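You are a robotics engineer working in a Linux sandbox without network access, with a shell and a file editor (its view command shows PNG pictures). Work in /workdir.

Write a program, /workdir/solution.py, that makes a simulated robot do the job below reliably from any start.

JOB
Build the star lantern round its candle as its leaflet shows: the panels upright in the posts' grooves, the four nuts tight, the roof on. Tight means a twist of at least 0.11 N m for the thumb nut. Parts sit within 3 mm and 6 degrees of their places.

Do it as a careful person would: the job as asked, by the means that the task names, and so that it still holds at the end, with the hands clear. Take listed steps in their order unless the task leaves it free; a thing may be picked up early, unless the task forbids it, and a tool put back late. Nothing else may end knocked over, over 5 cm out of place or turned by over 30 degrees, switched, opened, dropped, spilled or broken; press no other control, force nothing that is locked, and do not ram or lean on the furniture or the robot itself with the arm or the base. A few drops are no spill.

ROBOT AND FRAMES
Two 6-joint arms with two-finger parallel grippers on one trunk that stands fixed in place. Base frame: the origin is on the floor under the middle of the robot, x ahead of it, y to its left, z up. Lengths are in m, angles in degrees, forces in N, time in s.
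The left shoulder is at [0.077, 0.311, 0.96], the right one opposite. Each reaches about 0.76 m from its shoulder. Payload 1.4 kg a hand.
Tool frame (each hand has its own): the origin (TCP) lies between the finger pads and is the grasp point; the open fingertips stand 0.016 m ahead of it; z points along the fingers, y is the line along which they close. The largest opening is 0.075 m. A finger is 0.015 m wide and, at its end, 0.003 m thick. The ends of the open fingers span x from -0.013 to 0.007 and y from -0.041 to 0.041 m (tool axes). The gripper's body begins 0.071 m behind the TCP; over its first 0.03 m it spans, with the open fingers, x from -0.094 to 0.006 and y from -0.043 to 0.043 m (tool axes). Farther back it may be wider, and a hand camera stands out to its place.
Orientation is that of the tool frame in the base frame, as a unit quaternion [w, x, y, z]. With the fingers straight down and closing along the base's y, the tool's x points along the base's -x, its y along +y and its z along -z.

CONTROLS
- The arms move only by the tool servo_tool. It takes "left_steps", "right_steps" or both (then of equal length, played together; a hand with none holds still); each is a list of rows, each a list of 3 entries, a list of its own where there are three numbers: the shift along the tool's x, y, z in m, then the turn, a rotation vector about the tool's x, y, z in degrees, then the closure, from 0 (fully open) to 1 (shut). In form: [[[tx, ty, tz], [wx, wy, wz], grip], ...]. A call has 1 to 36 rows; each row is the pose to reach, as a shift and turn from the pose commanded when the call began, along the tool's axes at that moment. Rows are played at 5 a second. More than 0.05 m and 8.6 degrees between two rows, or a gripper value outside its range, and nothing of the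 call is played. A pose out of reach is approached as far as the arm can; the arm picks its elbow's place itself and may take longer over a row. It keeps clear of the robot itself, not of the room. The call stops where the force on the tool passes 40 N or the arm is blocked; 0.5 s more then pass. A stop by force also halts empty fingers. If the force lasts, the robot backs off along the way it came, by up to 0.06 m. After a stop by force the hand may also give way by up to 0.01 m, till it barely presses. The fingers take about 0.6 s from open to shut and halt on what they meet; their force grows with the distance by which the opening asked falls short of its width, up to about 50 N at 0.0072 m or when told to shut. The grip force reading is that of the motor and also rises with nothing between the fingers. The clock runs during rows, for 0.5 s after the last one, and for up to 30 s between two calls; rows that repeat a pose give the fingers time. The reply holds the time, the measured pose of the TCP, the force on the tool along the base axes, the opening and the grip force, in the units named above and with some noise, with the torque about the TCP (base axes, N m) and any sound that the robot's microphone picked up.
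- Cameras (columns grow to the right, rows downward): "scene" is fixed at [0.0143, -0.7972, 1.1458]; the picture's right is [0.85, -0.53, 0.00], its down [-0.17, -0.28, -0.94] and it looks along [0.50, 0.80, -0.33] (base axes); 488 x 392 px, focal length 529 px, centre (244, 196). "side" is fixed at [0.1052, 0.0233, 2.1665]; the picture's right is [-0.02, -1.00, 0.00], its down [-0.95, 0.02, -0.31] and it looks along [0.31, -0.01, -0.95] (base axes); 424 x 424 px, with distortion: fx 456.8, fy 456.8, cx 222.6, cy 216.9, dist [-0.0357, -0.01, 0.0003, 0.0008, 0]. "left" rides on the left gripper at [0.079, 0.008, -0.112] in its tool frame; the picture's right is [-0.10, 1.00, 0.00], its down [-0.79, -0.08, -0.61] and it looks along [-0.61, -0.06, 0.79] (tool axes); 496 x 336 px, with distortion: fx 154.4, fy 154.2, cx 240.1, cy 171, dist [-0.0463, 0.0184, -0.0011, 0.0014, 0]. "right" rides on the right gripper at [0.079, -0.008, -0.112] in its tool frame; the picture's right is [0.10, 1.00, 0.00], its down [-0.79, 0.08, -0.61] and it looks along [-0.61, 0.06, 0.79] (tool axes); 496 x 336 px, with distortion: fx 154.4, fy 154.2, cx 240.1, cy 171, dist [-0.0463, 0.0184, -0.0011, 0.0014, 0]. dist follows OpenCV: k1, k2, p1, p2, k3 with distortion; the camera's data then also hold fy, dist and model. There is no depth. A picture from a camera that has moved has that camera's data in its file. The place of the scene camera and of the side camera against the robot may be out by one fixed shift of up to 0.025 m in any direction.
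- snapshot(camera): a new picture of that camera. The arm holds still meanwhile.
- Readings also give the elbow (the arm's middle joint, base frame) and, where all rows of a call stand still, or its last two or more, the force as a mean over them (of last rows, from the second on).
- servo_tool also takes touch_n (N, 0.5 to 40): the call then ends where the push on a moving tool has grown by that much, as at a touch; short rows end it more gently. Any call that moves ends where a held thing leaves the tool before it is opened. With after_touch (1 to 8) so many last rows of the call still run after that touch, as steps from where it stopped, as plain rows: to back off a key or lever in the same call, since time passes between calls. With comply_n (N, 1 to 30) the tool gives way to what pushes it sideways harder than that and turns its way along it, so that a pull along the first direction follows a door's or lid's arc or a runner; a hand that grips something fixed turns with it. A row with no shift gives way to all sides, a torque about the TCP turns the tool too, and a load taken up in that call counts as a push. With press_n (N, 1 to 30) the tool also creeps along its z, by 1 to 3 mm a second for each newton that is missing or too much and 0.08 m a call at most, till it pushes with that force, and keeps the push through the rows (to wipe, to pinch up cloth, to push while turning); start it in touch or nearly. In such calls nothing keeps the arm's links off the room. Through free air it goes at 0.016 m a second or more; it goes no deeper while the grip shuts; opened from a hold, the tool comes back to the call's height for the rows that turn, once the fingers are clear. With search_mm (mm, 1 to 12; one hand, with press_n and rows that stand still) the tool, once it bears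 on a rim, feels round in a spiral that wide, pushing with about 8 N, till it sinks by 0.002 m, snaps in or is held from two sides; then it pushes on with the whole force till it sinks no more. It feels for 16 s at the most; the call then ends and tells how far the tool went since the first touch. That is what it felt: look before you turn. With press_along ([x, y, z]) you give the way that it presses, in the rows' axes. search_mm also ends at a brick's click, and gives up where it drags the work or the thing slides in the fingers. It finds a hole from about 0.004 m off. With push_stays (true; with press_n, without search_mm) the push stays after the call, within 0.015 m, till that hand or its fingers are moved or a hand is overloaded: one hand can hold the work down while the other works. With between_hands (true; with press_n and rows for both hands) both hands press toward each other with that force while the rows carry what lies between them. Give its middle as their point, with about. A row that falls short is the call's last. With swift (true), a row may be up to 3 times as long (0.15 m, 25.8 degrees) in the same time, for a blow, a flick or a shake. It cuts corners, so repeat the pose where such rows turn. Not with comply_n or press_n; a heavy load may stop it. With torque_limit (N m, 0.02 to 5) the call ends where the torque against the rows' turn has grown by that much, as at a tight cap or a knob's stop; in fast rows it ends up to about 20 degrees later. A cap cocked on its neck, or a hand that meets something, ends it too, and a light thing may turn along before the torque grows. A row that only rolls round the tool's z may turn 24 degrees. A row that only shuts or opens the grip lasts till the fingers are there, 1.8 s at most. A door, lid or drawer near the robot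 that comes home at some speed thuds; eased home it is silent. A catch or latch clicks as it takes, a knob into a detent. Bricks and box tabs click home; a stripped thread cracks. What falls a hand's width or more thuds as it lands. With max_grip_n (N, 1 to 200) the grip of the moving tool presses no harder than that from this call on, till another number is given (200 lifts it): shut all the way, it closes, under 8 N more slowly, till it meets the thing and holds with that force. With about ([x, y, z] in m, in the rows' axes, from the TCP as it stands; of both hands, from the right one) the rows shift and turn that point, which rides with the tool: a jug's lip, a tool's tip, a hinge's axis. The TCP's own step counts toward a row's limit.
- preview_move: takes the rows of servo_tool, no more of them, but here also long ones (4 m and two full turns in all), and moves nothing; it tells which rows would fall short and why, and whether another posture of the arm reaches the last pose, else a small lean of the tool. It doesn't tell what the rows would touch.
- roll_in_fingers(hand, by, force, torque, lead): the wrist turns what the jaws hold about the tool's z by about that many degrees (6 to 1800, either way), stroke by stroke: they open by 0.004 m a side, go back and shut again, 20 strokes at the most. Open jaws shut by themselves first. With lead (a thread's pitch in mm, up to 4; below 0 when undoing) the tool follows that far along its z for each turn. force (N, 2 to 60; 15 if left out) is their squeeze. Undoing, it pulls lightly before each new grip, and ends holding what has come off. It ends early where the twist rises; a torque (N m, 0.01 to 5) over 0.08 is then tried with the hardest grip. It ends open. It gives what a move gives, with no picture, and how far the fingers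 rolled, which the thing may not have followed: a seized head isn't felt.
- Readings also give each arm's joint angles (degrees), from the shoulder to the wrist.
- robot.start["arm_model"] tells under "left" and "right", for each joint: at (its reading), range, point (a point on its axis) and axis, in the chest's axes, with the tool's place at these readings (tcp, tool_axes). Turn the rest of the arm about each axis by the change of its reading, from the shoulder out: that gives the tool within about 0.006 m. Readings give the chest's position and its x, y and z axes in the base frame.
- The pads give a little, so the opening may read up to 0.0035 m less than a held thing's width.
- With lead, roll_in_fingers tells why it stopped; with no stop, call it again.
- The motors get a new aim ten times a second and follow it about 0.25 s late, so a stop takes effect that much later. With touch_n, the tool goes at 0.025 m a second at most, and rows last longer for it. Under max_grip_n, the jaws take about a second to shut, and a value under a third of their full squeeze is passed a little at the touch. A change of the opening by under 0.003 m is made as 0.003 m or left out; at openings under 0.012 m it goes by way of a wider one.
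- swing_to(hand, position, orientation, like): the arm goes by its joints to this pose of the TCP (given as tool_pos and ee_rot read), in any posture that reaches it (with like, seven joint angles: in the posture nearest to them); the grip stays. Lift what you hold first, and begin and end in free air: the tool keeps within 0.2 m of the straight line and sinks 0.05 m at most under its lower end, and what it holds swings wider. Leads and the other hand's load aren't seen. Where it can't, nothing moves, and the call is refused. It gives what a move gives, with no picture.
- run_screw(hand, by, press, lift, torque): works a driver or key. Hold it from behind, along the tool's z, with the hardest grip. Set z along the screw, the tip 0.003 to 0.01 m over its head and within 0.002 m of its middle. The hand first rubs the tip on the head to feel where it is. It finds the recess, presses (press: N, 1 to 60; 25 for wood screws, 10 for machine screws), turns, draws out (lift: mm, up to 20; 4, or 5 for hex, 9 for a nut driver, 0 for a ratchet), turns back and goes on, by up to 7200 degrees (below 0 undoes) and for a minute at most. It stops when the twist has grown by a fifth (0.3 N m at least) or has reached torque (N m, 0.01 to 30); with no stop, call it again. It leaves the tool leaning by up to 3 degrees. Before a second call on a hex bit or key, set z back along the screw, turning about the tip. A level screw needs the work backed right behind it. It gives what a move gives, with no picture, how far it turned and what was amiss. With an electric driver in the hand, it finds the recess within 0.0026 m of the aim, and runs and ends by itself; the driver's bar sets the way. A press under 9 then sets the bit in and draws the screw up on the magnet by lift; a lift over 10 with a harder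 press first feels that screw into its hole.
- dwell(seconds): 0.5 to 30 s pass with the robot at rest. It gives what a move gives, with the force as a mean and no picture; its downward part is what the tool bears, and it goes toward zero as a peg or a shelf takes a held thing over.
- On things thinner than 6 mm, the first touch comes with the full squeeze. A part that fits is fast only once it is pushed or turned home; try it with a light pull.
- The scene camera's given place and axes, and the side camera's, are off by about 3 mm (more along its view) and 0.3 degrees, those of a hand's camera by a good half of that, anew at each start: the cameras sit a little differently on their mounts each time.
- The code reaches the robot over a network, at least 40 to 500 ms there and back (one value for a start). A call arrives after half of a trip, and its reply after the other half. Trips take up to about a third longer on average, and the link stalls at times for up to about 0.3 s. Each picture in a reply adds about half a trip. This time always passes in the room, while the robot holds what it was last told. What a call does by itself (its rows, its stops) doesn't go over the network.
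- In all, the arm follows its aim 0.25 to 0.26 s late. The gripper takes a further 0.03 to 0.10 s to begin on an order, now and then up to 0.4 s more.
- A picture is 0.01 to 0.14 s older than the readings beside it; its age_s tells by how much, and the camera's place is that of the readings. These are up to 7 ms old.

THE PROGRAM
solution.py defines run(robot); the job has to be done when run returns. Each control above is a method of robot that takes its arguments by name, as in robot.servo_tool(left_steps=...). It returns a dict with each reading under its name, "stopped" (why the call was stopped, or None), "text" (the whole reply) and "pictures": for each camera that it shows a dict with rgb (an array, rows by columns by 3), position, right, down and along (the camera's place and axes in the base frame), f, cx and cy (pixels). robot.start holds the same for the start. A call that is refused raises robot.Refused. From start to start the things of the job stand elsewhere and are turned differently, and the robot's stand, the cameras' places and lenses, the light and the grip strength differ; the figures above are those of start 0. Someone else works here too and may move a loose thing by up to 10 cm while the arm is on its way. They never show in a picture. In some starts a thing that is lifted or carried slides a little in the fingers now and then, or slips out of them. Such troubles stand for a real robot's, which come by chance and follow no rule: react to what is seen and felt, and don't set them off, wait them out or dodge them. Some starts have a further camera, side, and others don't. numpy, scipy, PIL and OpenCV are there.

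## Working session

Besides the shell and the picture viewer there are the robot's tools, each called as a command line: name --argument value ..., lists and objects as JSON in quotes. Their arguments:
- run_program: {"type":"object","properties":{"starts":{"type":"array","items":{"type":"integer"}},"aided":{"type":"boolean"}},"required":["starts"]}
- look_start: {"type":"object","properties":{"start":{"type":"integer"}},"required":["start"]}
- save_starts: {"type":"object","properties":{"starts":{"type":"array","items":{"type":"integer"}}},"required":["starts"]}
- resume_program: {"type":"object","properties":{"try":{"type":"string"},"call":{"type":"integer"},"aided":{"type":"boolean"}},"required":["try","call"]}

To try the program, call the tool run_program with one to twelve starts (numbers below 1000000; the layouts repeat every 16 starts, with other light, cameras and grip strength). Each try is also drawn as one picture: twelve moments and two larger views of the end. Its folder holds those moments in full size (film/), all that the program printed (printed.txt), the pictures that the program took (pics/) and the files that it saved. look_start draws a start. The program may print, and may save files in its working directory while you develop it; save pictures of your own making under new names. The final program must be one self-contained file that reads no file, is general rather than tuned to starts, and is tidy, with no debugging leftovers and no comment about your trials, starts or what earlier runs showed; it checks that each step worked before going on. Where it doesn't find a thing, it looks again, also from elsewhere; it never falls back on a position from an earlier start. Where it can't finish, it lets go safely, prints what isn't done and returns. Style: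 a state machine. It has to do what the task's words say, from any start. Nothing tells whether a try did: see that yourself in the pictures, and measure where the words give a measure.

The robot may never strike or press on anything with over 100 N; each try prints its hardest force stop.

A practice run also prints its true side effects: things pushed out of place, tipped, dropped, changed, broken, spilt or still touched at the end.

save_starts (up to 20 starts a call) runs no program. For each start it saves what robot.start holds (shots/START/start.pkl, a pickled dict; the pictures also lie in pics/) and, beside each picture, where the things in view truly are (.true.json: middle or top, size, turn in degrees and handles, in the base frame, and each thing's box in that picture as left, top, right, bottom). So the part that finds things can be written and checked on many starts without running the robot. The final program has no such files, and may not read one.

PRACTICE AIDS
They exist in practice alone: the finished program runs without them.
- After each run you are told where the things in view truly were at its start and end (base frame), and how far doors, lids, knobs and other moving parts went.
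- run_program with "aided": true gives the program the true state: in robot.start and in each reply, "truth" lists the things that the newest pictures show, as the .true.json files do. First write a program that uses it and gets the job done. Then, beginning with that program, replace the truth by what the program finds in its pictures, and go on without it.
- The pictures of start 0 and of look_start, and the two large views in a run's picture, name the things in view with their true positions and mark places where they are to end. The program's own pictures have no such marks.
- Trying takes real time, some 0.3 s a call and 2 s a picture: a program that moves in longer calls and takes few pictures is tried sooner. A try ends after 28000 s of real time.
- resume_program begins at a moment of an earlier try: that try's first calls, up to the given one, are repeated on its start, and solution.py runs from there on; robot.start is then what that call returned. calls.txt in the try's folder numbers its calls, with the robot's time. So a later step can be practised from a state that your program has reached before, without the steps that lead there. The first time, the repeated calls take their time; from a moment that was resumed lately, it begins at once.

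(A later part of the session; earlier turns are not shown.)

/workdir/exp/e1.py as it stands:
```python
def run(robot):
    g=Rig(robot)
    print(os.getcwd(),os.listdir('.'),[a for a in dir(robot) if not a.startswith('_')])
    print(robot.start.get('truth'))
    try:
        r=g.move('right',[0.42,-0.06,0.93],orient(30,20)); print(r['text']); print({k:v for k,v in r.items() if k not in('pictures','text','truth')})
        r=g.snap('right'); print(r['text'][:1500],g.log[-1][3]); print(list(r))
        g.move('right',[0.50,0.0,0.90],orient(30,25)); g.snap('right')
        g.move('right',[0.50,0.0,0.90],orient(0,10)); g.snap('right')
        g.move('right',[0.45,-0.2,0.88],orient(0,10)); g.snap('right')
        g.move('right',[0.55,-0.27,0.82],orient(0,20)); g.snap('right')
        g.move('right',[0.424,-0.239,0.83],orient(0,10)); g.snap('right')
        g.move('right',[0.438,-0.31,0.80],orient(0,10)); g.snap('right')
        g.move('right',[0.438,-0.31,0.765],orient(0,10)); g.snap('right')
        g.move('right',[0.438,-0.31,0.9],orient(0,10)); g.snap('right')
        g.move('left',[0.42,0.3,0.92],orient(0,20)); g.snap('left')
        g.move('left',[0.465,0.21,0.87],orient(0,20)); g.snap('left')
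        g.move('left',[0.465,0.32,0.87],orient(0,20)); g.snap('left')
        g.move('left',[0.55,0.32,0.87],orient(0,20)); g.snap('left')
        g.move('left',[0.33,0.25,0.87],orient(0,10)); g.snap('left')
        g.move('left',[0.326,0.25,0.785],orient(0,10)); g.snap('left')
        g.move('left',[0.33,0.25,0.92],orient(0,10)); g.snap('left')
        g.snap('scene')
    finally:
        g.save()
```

run_program --starts '[2,18]' --aided true

```text
start 2: the program ran to its end; ended at 163 s after 141 calls; force stops 0; side effects: none; picture: runs/004_start2/film.png
truly, at the start (base frame, m): lantern base middle [0.505, 0.02, 0.807], turned -90.0 degrees; candle cup middle [0.326, 0.25, 0.757], turned -21.0 degrees; battery candle middle [0.615, 0.444, 0.756], turned 9.0 degrees; grooved post middle [0.465, 0.21, 0.791], turned -90.0 degrees; star panel middle [0.464, 0.32, 0.793], turned -90.0 degrees; grooved post middle [0.465, 0.15, 0.791], turned 0.0 degrees; star panel middle [0.506, 0.32, 0.793], turned -90.0 degrees; grooved post middle [0.54, 0.21, 0.791], turned -90.0 degrees; star panel middle [0.548, 0.32, 0.793], turned -90.0 degrees; grooved post middle [0.54, 0.15, 0.791], turned -180.0 degrees; star panel middle [0.59, 0.32, 0.793], turned -90.0 degrees; top frame middle [0.555, -0.27, 0.762], turned -90.0 degrees; lantern roof middle [0.424, -0.239, 0.771], turned 10.0 degrees; thumb nut middle [0.325, 0.122, 0.757], turned -109.0 degrees; thumb nut middle [0.438, -0.31, 0.757], turned 167.0 degrees; thumb nut middle [0.46, -0.075, 0.757], turned 167.0 degrees
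truly, at the end (base frame, m): lantern base middle [0.505, 0.02, 0.807], turned -90.0 degrees; candle cup middle [0.326, 0.25, 0.757], turned -21.0 degrees; battery candle middle [0.615, 0.444, 0.756], turned 9.0 degrees; grooved post middle [0.465, 0.21, 0.791], turned -90.0 degrees; star panel middle [0.464, 0.32, 0.793], turned -90.0 degrees; grooved post middle [0.465, 0.15, 0.791], turned 0.0 degrees; star panel middle [0.506, 0.32, 0.793], turned -90.0 degrees; grooved post middle [0.54, 0.21, 0.791], turned -90.0 degrees; star panel middle [0.548, 0.32, 0.793], turned -90.0 degrees; grooved post middle [0.54, 0.15, 0.791], turned -180.0 degrees; star panel middle [0.59, 0.32, 0.793], turned -90.0 degrees; top frame middle [0.555, -0.27, 0.762], turned -90.0 degrees; lantern roof middle [0.378, -0.152, 0.771], turned 11.0 degrees; thumb nut middle [0.325, 0.122, 0.757], turned -109.0 degrees; thumb nut middle [0.438, -0.31, 0.757], turned 167.0 degrees; thumb nut middle [0.46, -0.075, 0.757], turned 167.0 degrees
0, 83.5, 56.2, 90.1, 1.4]
right_elbow: [0.198, -0.2319, 1.1871]
chest position: [0.0001, 0.0, 0.9602]
chest axes: [[1.0, 0.0, 0.0], [0.0, 1.0, 0.0], [0.0, 0.0, 1.0]]
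left to [0.36 0.25 1.  ] err mm [-1.5  0.8  1.3] dq [-0.09 -0.31  0.1   0.21 -0.11  0.01] None [-4.0, 0.0, -4.3] 0.0749 []
left to [0.45 0.2  0.98] err mm [-0.3  1.9  2.7] dq [-0.3  -0.28 -0.2   0.38 -0.15  0.  ] None [5.4, -2.1, 1.7] 0.0749 []
left to [0.52 0.1  0.94] err mm [-1.8  2.8  0.2] dq [-0.2  -0.28  0.12  0.55  0.28  0.2 ] None [-2.5, 1.4, 1.0] 0.0749 []
left to [0.54 0.02 0.91] err mm [0.6 1.2 3.2] dq [-0.19 -0.48  0.25 -0.17 -0.06 -0.04] None [-8.2, 5.6, -2.5] 0.0749 []
left to [0.54 0.05 0.93] err mm [ 3.9 -0.3  1.7] dq [-0.25  0.17 -0.28 -0.8  -0.12  0.48] None [8.0, -4.1, 1.8] 0.0749 []
left to [0.5  0.15 0.92] err mm [ 0.1 -2.2 -1.5] dq [ 0.38  0.3  -0.19 -0.01  0.34 -0.16] None [-5.6, -0.1, -0.6] 0.0749 []
left to [0.5  0.17 0.9 ] err mm [0.8 0.  1.8] dq [-0.16 -0.13 -0.05 -0.02 -0.18  0.39] None [-3.9, 2.0, 0.1] 0.0749 []
left to [0.53 0.18 0.87] err mm [-1.9 -0.1  1.2] dq [ 0.08 -0.31  0.35  0.16  0.18  0.35] None [-10.5, 1.3, -1.1] 0.0749 []
left to [0.47 0.2  0.88] err mm [ 1.6  0.7 -0.7] dq [-0.26  0.27 -0.19 -0.2  -0.11  0.26] None [-0.5, 0.7, 1.1] 0.0749 []
left to [0.47 0.25 0.9 ] err mm [-0.4 -0.5 -1.9] dq [ 0.14  0.2   0.06 -0.12  0.19 -0.29] None [-8.0, -0.6, -1.4] 0.0749 []
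left to [0.47 0.32 0.87] err mm [-0.8 -1.  -0.1] dq [ 0.26  0.08 -0.27  0.55  0.27  0.18] None [6.2, -0.1, -0.4] 0.0749 []
left to [0.5  0.32 0.88] err mm [-0.2 -0.1  1.5] dq [ 0.01 -0.57  0.57 -0.62 -0.15  0.36] None [4.1, 2.0, -0.4] 0.0749 []
left to [0.62 0.44 0.86] err mm [-2.2 -1.8  2.5] dq [ 0.13 -0.73  0.87 -0.04 -0.12 -0.58] None [-11.6, -2.9, -1.3] 0.0749 []
left to [0.4  0.3  0.92] err mm [ 1.8  3.5 -0.5] dq [-0.5   0.19 -0.15 -0.34  0.1  -0.2 ] None [6.0, 0.9, 0.9] 0.0749 []
left to [0.326 0.25  0.8  ] err mm [1.3 0.  0.6] dq [ 0.02 -0.23  0.16 -0.43  0.05 -0.08] None [-1.1, 1.0, 3.0] 0.0749 []
left to [0.325 0.122 0.78 ] err mm [-0.6 -0.3  1.2] dq [ 0.06 -0.49  0.5  -0.37 -0.01  0.09] None [-4.2, 2.9, 0.2] 0.0749 []
left to [0.33 0.15 0.92] err mm [-1.2 -1.3 -3.1] dq [ 0.4   0.25  0.37 -0.42  0.28  0.51] None [-0.9, -0.1, -1.4] 0.0749 []
right to [ 0.36 -0.05  0.9 ] err mm [-0.1  0.  -2.4] dq [ 0.01  0.35  0.13 -0.22  0.07  0.43] None [-3.5, -2.8, -1.4] 0.0749 []
left to [0.33 0.12 0.92] err mm [ 1.  -0.2  0. ] dq [ 0.16  0.63 -0.71  0.68  0.46  0.15] None [2.0, -1.9, 0.8] 0.0749 []

start 18: the program ran to its end; ended at 156 s after 141 calls; force stops 0; side effects: none; picture: runs/004_start18/film.png
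truly, at the start (base frame, m): lantern base middle [0.505, 0.02, 0.807], turned -90.0 degrees; candle cup middle [0.326, 0.25, 0.757], turned -21.0 degrees; battery candle middle [0.615, 0.444, 0.756], turned 9.0 degrees; grooved post middle [0.465, 0.21, 0.791], turned -90.0 degrees; star panel middle [0.464, 0.32, 0.793], turned -90.0 degrees; grooved post middle [0.465, 0.15, 0.791], turned 0.0 degrees; star panel middle [0.506, 0.32, 0.793], turned -90.0 degrees; grooved post middle [0.54, 0.21, 0.791], turned -90.0 degrees; star panel middle [0.548, 0.32, 0.793], turned -90.0 degrees; grooved post middle [0.54, 0.15, 0.791], turned -180.0 degrees; star panel middle [0.59, 0.32, 0.793], turned -90.0 degrees; top frame middle [0.555, -0.27, 0.762], turned -90.0 degrees; lantern roof middle [0.424, -0.239, 0.771], turned 10.0 degrees; thumb nut middle [0.325, 0.122, 0.757], turned -109.0 degrees; thumb nut middle [0.438, -0.31, 0.757], turned 167.0 degrees; thumb nut middle [0.46, -0.075, 0.757], turned 167.0 degrees
truly, at the end (base frame, m): lantern base middle [0.505, 0.02, 0.807], turned -90.0 degrees; candle cup middle [0.326, 0.25, 0.757], turned -21.0 degrees; battery candle middle [0.615, 0.444, 0.756], turned 9.0 degrees; grooved post middle [0.465, 0.21, 0.791], turned -90.0 degrees; star panel middle [0.464, 0.32, 0.793], turned -90.0 degrees; grooved post middle [0.465, 0.15, 0.791], turned 0.0 degrees; star panel middle [0.506, 0.32, 0.793], turned -90.0 degrees; grooved post middle [0.54, 0.21, 0.791], turned -90.0 degrees; star panel middle [0.548, 0.32, 0.793], turned -90.0 degrees; grooved post middle [0.54, 0.15, 0.791], turned -180.0 degrees; star panel middle [0.59, 0.32, 0.793], turned -90.0 degrees; top frame middle [0.555, -0.27, 0.762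], turned -90.0 degrees; lantern roof middle [0.424, -0.239, 0.771], turned 10.0 degrees; thumb nut middle [0.325, 0.122, 0.757], turned -109.0 degrees; thumb nut middle [0.438, -0.31, 0.757], turned 167.0 degrees; thumb nut middle [0.46, -0.075, 0.757], turned 167.0 degrees
les: [26.5, 30.5, 0.0, 83.3, 56.4, 90.3, 1.4]
right_elbow: [0.1981, -0.2311, 1.1881]
chest position: [0.0002, -0.0001, 0.9601]
chest axes: [[1.0, 0.0, 0.0], [0.0, 1.0, 0.0], [0.0, 0.0, 1.0]]
left to [0.36 0.25 1.  ] err mm [-1.8  0.6  0.8] dq [-0.09 -0.41  0.4   0.01 -0.01 -0.19] None [-4.5, 0.6, -3.9] 0.075 []
left to [0.45 0.2  0.98] err mm [-0.9 -2.1  4.3] dq [ 0.4  -0.08 -0.8   0.98  0.15  0.3 ] None [-3.8, 2.2, -1.3] 0.075 []
left to [0.52 0.1  0.94] err mm [-2.1  3.5  2. ] dq [-0.3  -0.58  0.32  0.55 -0.02  0.2 ] None [2.9, -1.9, 1.1] 0.075 []
left to [0.54 0.02 0.91] err mm [0.  2.1 2.8] dq [-0.19 -0.38  0.15  0.23 -0.16 -0.24] None [-4.1, 2.8, 0.1] 0.075 []
left to [0.54 0.05 0.93] err mm [3.5 1.1 0.1] dq [-0.25  0.07  0.22 -1.1   0.18  0.48] None [10.3, -4.3, 0.7] 0.075 []
left to [0.5  0.15 0.92] err mm [-0.4 -1.8 -1.4] dq [ 0.38  0.    0.31 -0.41  0.34 -0.16] None [6.5, -1.2, 0.8] 0.075 []
left to [0.5  0.17 0.9 ] err mm [ 0.  -0.7  0.7] dq [-0.06 -0.23  0.25 -0.22 -0.18  0.59] None [-0.5, 0.3, 0.1] 0.075 []
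left to [0.53 0.18 0.87] err mm [-2.5 -1.3  2.2] dq [ 0.28 -0.31  0.05  0.56  0.28  0.55] None [-10.7, 3.2, -1.3] 0.075 []
left to [0.47 0.2  0.88] err mm [-0.4  1.8 -2.6] dq [-0.26  0.17  0.31 -0.4  -0.11  0.36] None [-5.8, 0.8, -1.2] 0.075 []
left to [0.47 0.25 0.9 ] err mm [-1.  -1.3 -2.1] dq [ 0.24  0.1   0.26 -0.22  0.09 -0.29] None [5.9, -1.0, 0.2] 0.075 []
left to [0.47 0.32 0.87] err mm [ 0.1 -1.  -1.8] dq [ 0.26  0.48 -0.27  0.15  0.27  0.28] None [6.5, -0.7, -0.3] 0.075 []
left to [0.5  0.32 0.88] err mm [-0.3  0.7  0.6] dq [-0.09 -0.37  0.57 -0.52 -0.05  0.36] None [-3.9, 0.2, -1.2] 0.075 []
left to [0.62 0.44 0.86] err mm [-0.1 -4.2  2.8] dq [ 0.43 -0.43  0.17  0.26  0.08 -0.28] None [1.8, 1.2, 1.2] 0.075 []
left to [0.4  0.3  0.92] err mm [ 8.1  1.  -2.6] dq [-0.2   1.79 -1.75 -0.14  0.    0.  ] None [5.8, 1.1, 1.4] 0.075 []
left to [0.326 0.25  0.8  ] err mm [1.7 2.  0.2] dq [-0.48 -0.03 -0.04 -0.23 -0.05 -0.38] None [2.9, -0.7, -0.8] 0.075 []
left to [0.325 0.122 0.78 ] err mm [ 1.4  1.  -0.4] dq [-0.34  0.11  0.   -0.17 -0.21 -0.41] None [2.7, -0.9, -0.3] 0.075 []
left to [0.33 0.15 0.92] err mm [-1.2  0.2 -3.5] dq [ 0.1   0.25  0.57 -0.52  0.08  0.11] None [-1.2, -0.2, -2.0] 0.075 []
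right to [ 0.36 -0.05  0.9 ] err mm [ 2.6 -2.6 -1.5] dq [-0.49  0.35 -0.17 -0.02  0.07  0.03] None [2.7, 2.2, 1.1] 0.075 []
left to [0.33 0.12 0.92] err mm [-0.4  1.  -0.2] dq [-0.04  0.03 -0.11  0.28 -0.04 -0.05] None [2.7, -2.5, 0.7] 0.075 []
```

```bash
cd /workdir; ls runs
```

```text
002_start2
003_start2
004_start18
004_start2
```

```bash
cd /workdir; for d in runs/004_start2 runs/004_start18; do stat -c '%y %n' $d/solution.py $d/log.pkl $d/film.png; done; python3 -c "
import pickle,numpy as np
for d in ('004_start2','004_start18'):
  st,log=pickle.load(open(f'runs/{d}/log.pkl','rb'))
  print(sum(l[3] for l in log if l[0]=='snapshot'),sum(l[3] for l in log if l[0]!='snapshot'))
"; sed -n 20,49p runs/004_start2/printed.txt | cut -c1-170; grep -n UNREACH runs/004_start2/printed.txt
```

```text
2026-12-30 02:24:09.205429200 +0000 runs/004_start2/solution.py
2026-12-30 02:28:31.280520611 +0000 runs/004_start2/log.pkl
1970-01-01 00:00:00.000000000 +0000 runs/004_start2/film.png
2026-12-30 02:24:06.556008676 +0000 runs/004_start18/solution.py
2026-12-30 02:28:19.120521158 +0000 runs/004_start18/log.pkl
1970-01-01 00:00:00.000000000 +0000 runs/004_start18/film.png
70.50170850753784 190.43856739997864
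69.03865671157837 182.1103081703186
right to [ 0.44 -0.39  0.79] err mm [-0.9  2.2  1.6] dq [ 0.31 -0.7   0.83 -0.45 -0.04  0.36] None [-4.7, 2.0, -1.4] 0.0749 []
right to [ 0.35 -0.3   0.92] err mm [ 1.9  0.  -1.5] dq [ 0.    0.32 -0.02 -0.5  -0.1  -0.2 ] None [2.6, -0.8, -1.4] 0.0749 []
right to [ 0.33 -0.2   0.9 ] err mm [ 0.5 -0.8 -0.9] dq [-0.29  0.57 -0.33  0.16 -0.2  -0.39] None [-1.1, -0.7, -0.6] 0.0749 []
right to [ 0.42 -0.12  0.9 ] err mm [-0.2 -1.3  0.5] dq [-0.21  0.04 -0.15  0.3  -0.06  0.51] None [0.2, -0.5, 0.6] 0.0749 []
right to [ 0.421 -0.12   0.9  ] err mm [ 0.4 -0.3  0.2] dq [-0.15  0.24 -0.33  0.19 -0.05  0.47] None [-2.4, -1.5, -0.7] 0.0749 []
right to [ 0.422 -0.12   0.9  ] err mm [-0.1 -0.8  0.2] dq [-0.19 -0.07 -0.01  0.07 -0.14  0.23] None [-0.8, 0.1, -0.3] 0.0749 []
right to [ 0.424 -0.12   0.9  ] err mm [-0.5  0.2  0.5] dq [ 0.03 -0.18  0.14 -0.06 -0.12  0.25] None [-7.0, -3.5, -1.4] 0.0749 []
right to [ 0.426 -0.12   0.9  ] err mm [-0.5 -0.1  0.4] dq [-0.05 -0.2   0.29 -0.19 -0.1   0.27] None [-2.9, -0.7, -0.5] 0.0749 []
right to [ 0.428 -0.12   0.9  ] err mm [-0.6  0.6 -0.2] dq [ 0.07 -0.12  0.24 -0.23 -0.08  0.29] None [-3.7, -0.7, -0.4] 0.0749 []
right to [ 0.426 -0.12   0.9  ] err mm [1.4 0.5 0. ] dq [-0.05  0.2  -0.31  0.01 -0.1   0.17] None [0.5, 1.6, -0.1] 0.0749 []
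right to [ 0.424 -0.12   0.9  ] err mm [ 1.1  0.2 -1.4] dq [-0.07  0.52 -0.46  0.24 -0.12  0.05] None [6.0, 2.2, 1.5] 0.0749 []
right to [ 0.422 -0.12   0.9  ] err mm [ 1.1 -0.8 -1.7] dq [-0.19  0.63 -0.51  0.37 -0.14 -0.07] None [0.9, 1.5, 1.2] 0.0749 []
right to [ 0.42 -0.12  0.9 ] err mm [ 1.  -0.9 -1.1] dq [-0.21  0.54 -0.55  0.4  -0.16 -0.19] None [7.6, 3.6, 1.1] 0.0749 []
right to [ 0.418 -0.12   0.9  ] err mm [ 1.  -1.5 -1.2] dq [-0.33  0.55 -0.58  0.42 -0.18 -0.21] None [2.2, 1.2, -0.1] 0.0749 []
right to [ 0.418 -0.118  0.9  ] err mm [ 0.1 -1.6 -1.3] dq [-0.28  0.35 -0.26  0.31 -0.23 -0.25] None [-1.9, -0.9, 0.0] 0.0749 []
right to [ 0.418 -0.116  0.9  ] err mm [-0.7 -2.2 -1.1] dq [-0.33  0.14  0.06  0.19 -0.27 -0.29] None [-0.1, 0.3, -0.6] 0.0749 []
right to [ 0.418 -0.114  0.9  ] err mm [-1.1 -2.2 -0.9] dq [-0.27 -0.07  0.29  0.08 -0.31 -0.23] None [-1.3, -1.1, -0.9] 0.0749 []
right to [ 0.418 -0.116  0.9  ] err mm [-0.9 -0.8 -0.6] dq [-0.13  0.14  0.06  0.19 -0.27 -0.09] None [1.8, 0.5, -0.2] 0.0749 []
right to [ 0.418 -0.118  0.9  ] err mm [-0.6  0.1 -0.8] dq [-0.08  0.35 -0.26  0.31 -0.23  0.15] None [0.4, 1.6, 0.1] 0.0749 []
right to [ 0.418 -0.12   0.9  ] err mm [-0.7  1.1 -1.4] dq [ 0.07  0.45 -0.28  0.32 -0.18  0.29] None [2.4, 1.2, 1.2] 0.0749 []
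right to [ 0.418 -0.122  0.9  ] err mm [ 0.   1.  -1.9] dq [ 0.01  0.56 -0.49  0.33 -0.14  0.23] None [1.2, 1.2, 0.0] 0.0749 []
right to [ 0.418 -0.122  0.902] err mm [ 0.1  0.8 -3.1] dq [ 0.01  0.54 -0.15 -0.09 -0.14  0.23] None [1.8, 0.7, -0.2] 0.0749 []
right to [ 0.418 -0.122  0.904] err mm [-0.5  0.7 -4.2] dq [ 0.01  0.61 -0.01 -0.11 -0.14  0.23] None [-0.6, -0.1, -1.2] 0.0749 []
right to [ 0.418 -0.122  0.906] err mm [-0.8  0.2 -4.7] dq [ 0.01  0.58  0.24 -0.23 -0.14  0.13] None [0.8, 0.7, -1.1] 0.0749 []
right to [ 0.418 -0.122  0.908] err mm [-1.1  0.  -5.3] dq [ 0.01  0.65  0.3  -0.25 -0.14  0.13] None [-0.4, 0.1, -2.3] 0.0749 []
right to [ 0.418 -0.122  0.906] err mm [-0.8  0.1 -2.9] dq [ 0.01  0.48 -0.06  0.07 -0.14  0.13] None [2.9, 1.7, 0.1] 0.0749 []
right to [ 0.418 -0.122  0.904] err mm [-0.3  0.3 -1.3] dq [ 0.01  0.41 -0.31  0.39 -0.14  0.13] None [1.4, 0.6, 0.3] 0.0749 []
right to [ 0.418 -0.122  0.902] err mm [ 0.   0.5 -0.7] dq [ 0.01  0.34 -0.35  0.31 -0.14  0.13] None [0.6, 0.8, 0.9] 0.0749 []
right to [ 0.418 -0.122  0.9  ] err mm [-0.2  0.  -0.4] dq [-0.09  0.26 -0.29  0.33 -0.14  0.03] None [2.0, 0.7, 0.8] 0.0749 []
right to [ 0.418 -0.122  0.898] err mm [0.1 0.  0.3] dq [ 0.01  0.18 -0.33  0.35 -0.14  0.13] None [2.6, 1.8, 1.1] 0.0749 []
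```

```bash
cd /workdir; cat > tools/ld.py <<'E'
import pickle,numpy as np,cv2
def pics(run):
    st,log=pickle.load(open(f'/workdir/runs/{run}/log.pkl','rb'))
    out=[];last=st
    for l in log:
        r=l[2]
        if l[0]=='snapshot':
            c=l[1]['camera']; out.append(dict(cam=c,pic=r['pictures'][c],r=last,truth=r.get('truth'),cmd=l[4]))
        else: last=r
    return st,out
def sheet(ims,cols,out,sc=1,labels=None):
    ims=[cv2.resize(i,None,fx=sc,fy=sc,interpolation=cv2.INTER_CUBIC) if sc!=1 else i.copy() for i in ims]
    h=max(i.shape[0] for i in ims);w=max(i.shape[1] for i in ims)
    W=np.zeros((h*((len(ims)+cols-1)//cols),w*cols,3),np.uint8)
    for k,i in enumerate(ims):
        i=np.ascontiguousarray(i)
        if labels is not None: cv2.putText(i,str(labels[k]),(3,14),0,0.5,(255,255,0),1)
        W[k//cols*h:k//cols*h+i.shape[0],k%cols*w:k%cols*w+i.shape[1]]=i
    cv2.imwrite(out,W[:,:,::-1])
E
python3 -c "
import sys;sys.path.insert(0,'tools')
from ld import *
st,P=pics('004_start18')
ix=[4,5,11,12,13,15,16,17,18,19,53,56,57,58,60,61,62,64,65,68]
print(len(P),[p['cam'] for p in P[-5:]])
sheet([P[i]['pic']['rgb'] for i in ix],4,'view/a.png',1,ix)
"
```

```text
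72 ['right', 'left', 'right', 'scene', 'side']
```

View /workdir/view/a.png

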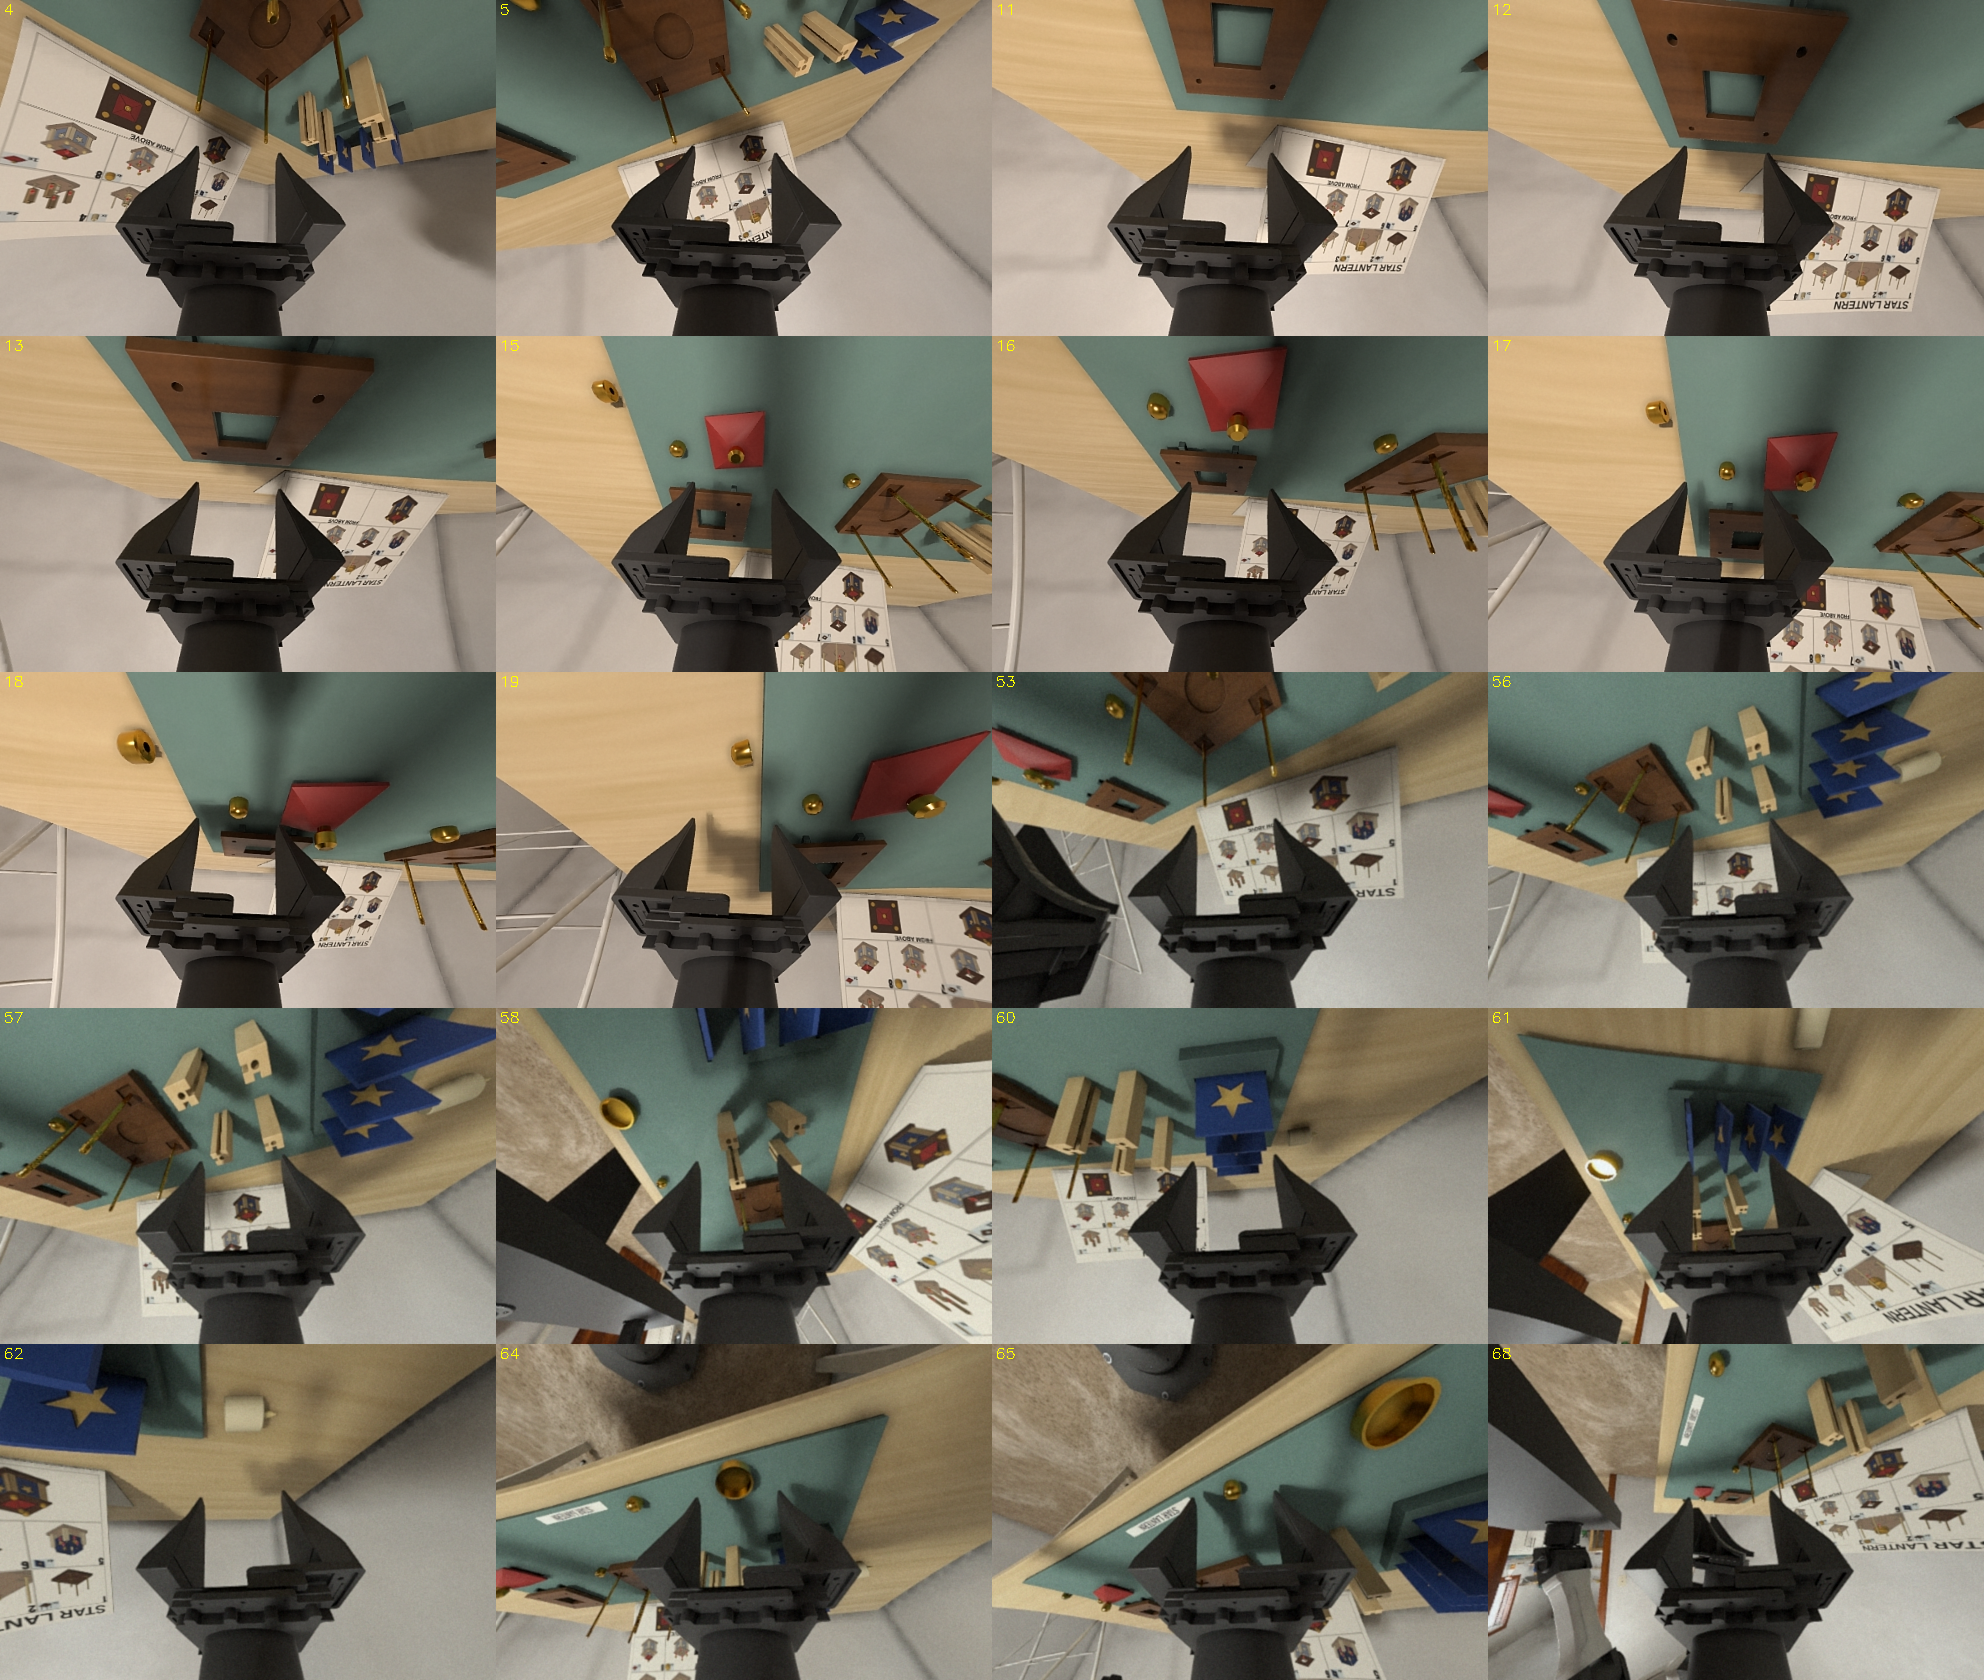

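```bash
cd /workdir; python3 -c "
import sys;sys.path.insert(0,'tools')
from ld import *
st,P=pics('004_start18'); st,Q=pics('004_start2')
def c(P,i,x,y,w=100): 
    im=P[i]['pic']['rgb'];x=int(np.clip(x-w//2,0,496-w));y=int(np.clip(y-w//2,0,336-w)); return cv2.resize(im[y:y+w,x:x+w][::-1,::-1],(480,480),interpolation=cv2.INTER_CUBIC)
ims=[c(P,18,138,75,60),c(P,18,238,135,40),c(P,18,330,140,120),c(P,16,245,55,120),c(Q,57,250,45,80),c(Q,57,185,70,80),c(P,5,180,50,140),c(P,4,345,60,120),c(Q,62,250,70,80),c(Q,65,405,65,110),c(P,12,260,80,180),c(Q,60,240,90,120)]
sheet(ims,4,'view/a.png')
"
```

```text
(no output)
```

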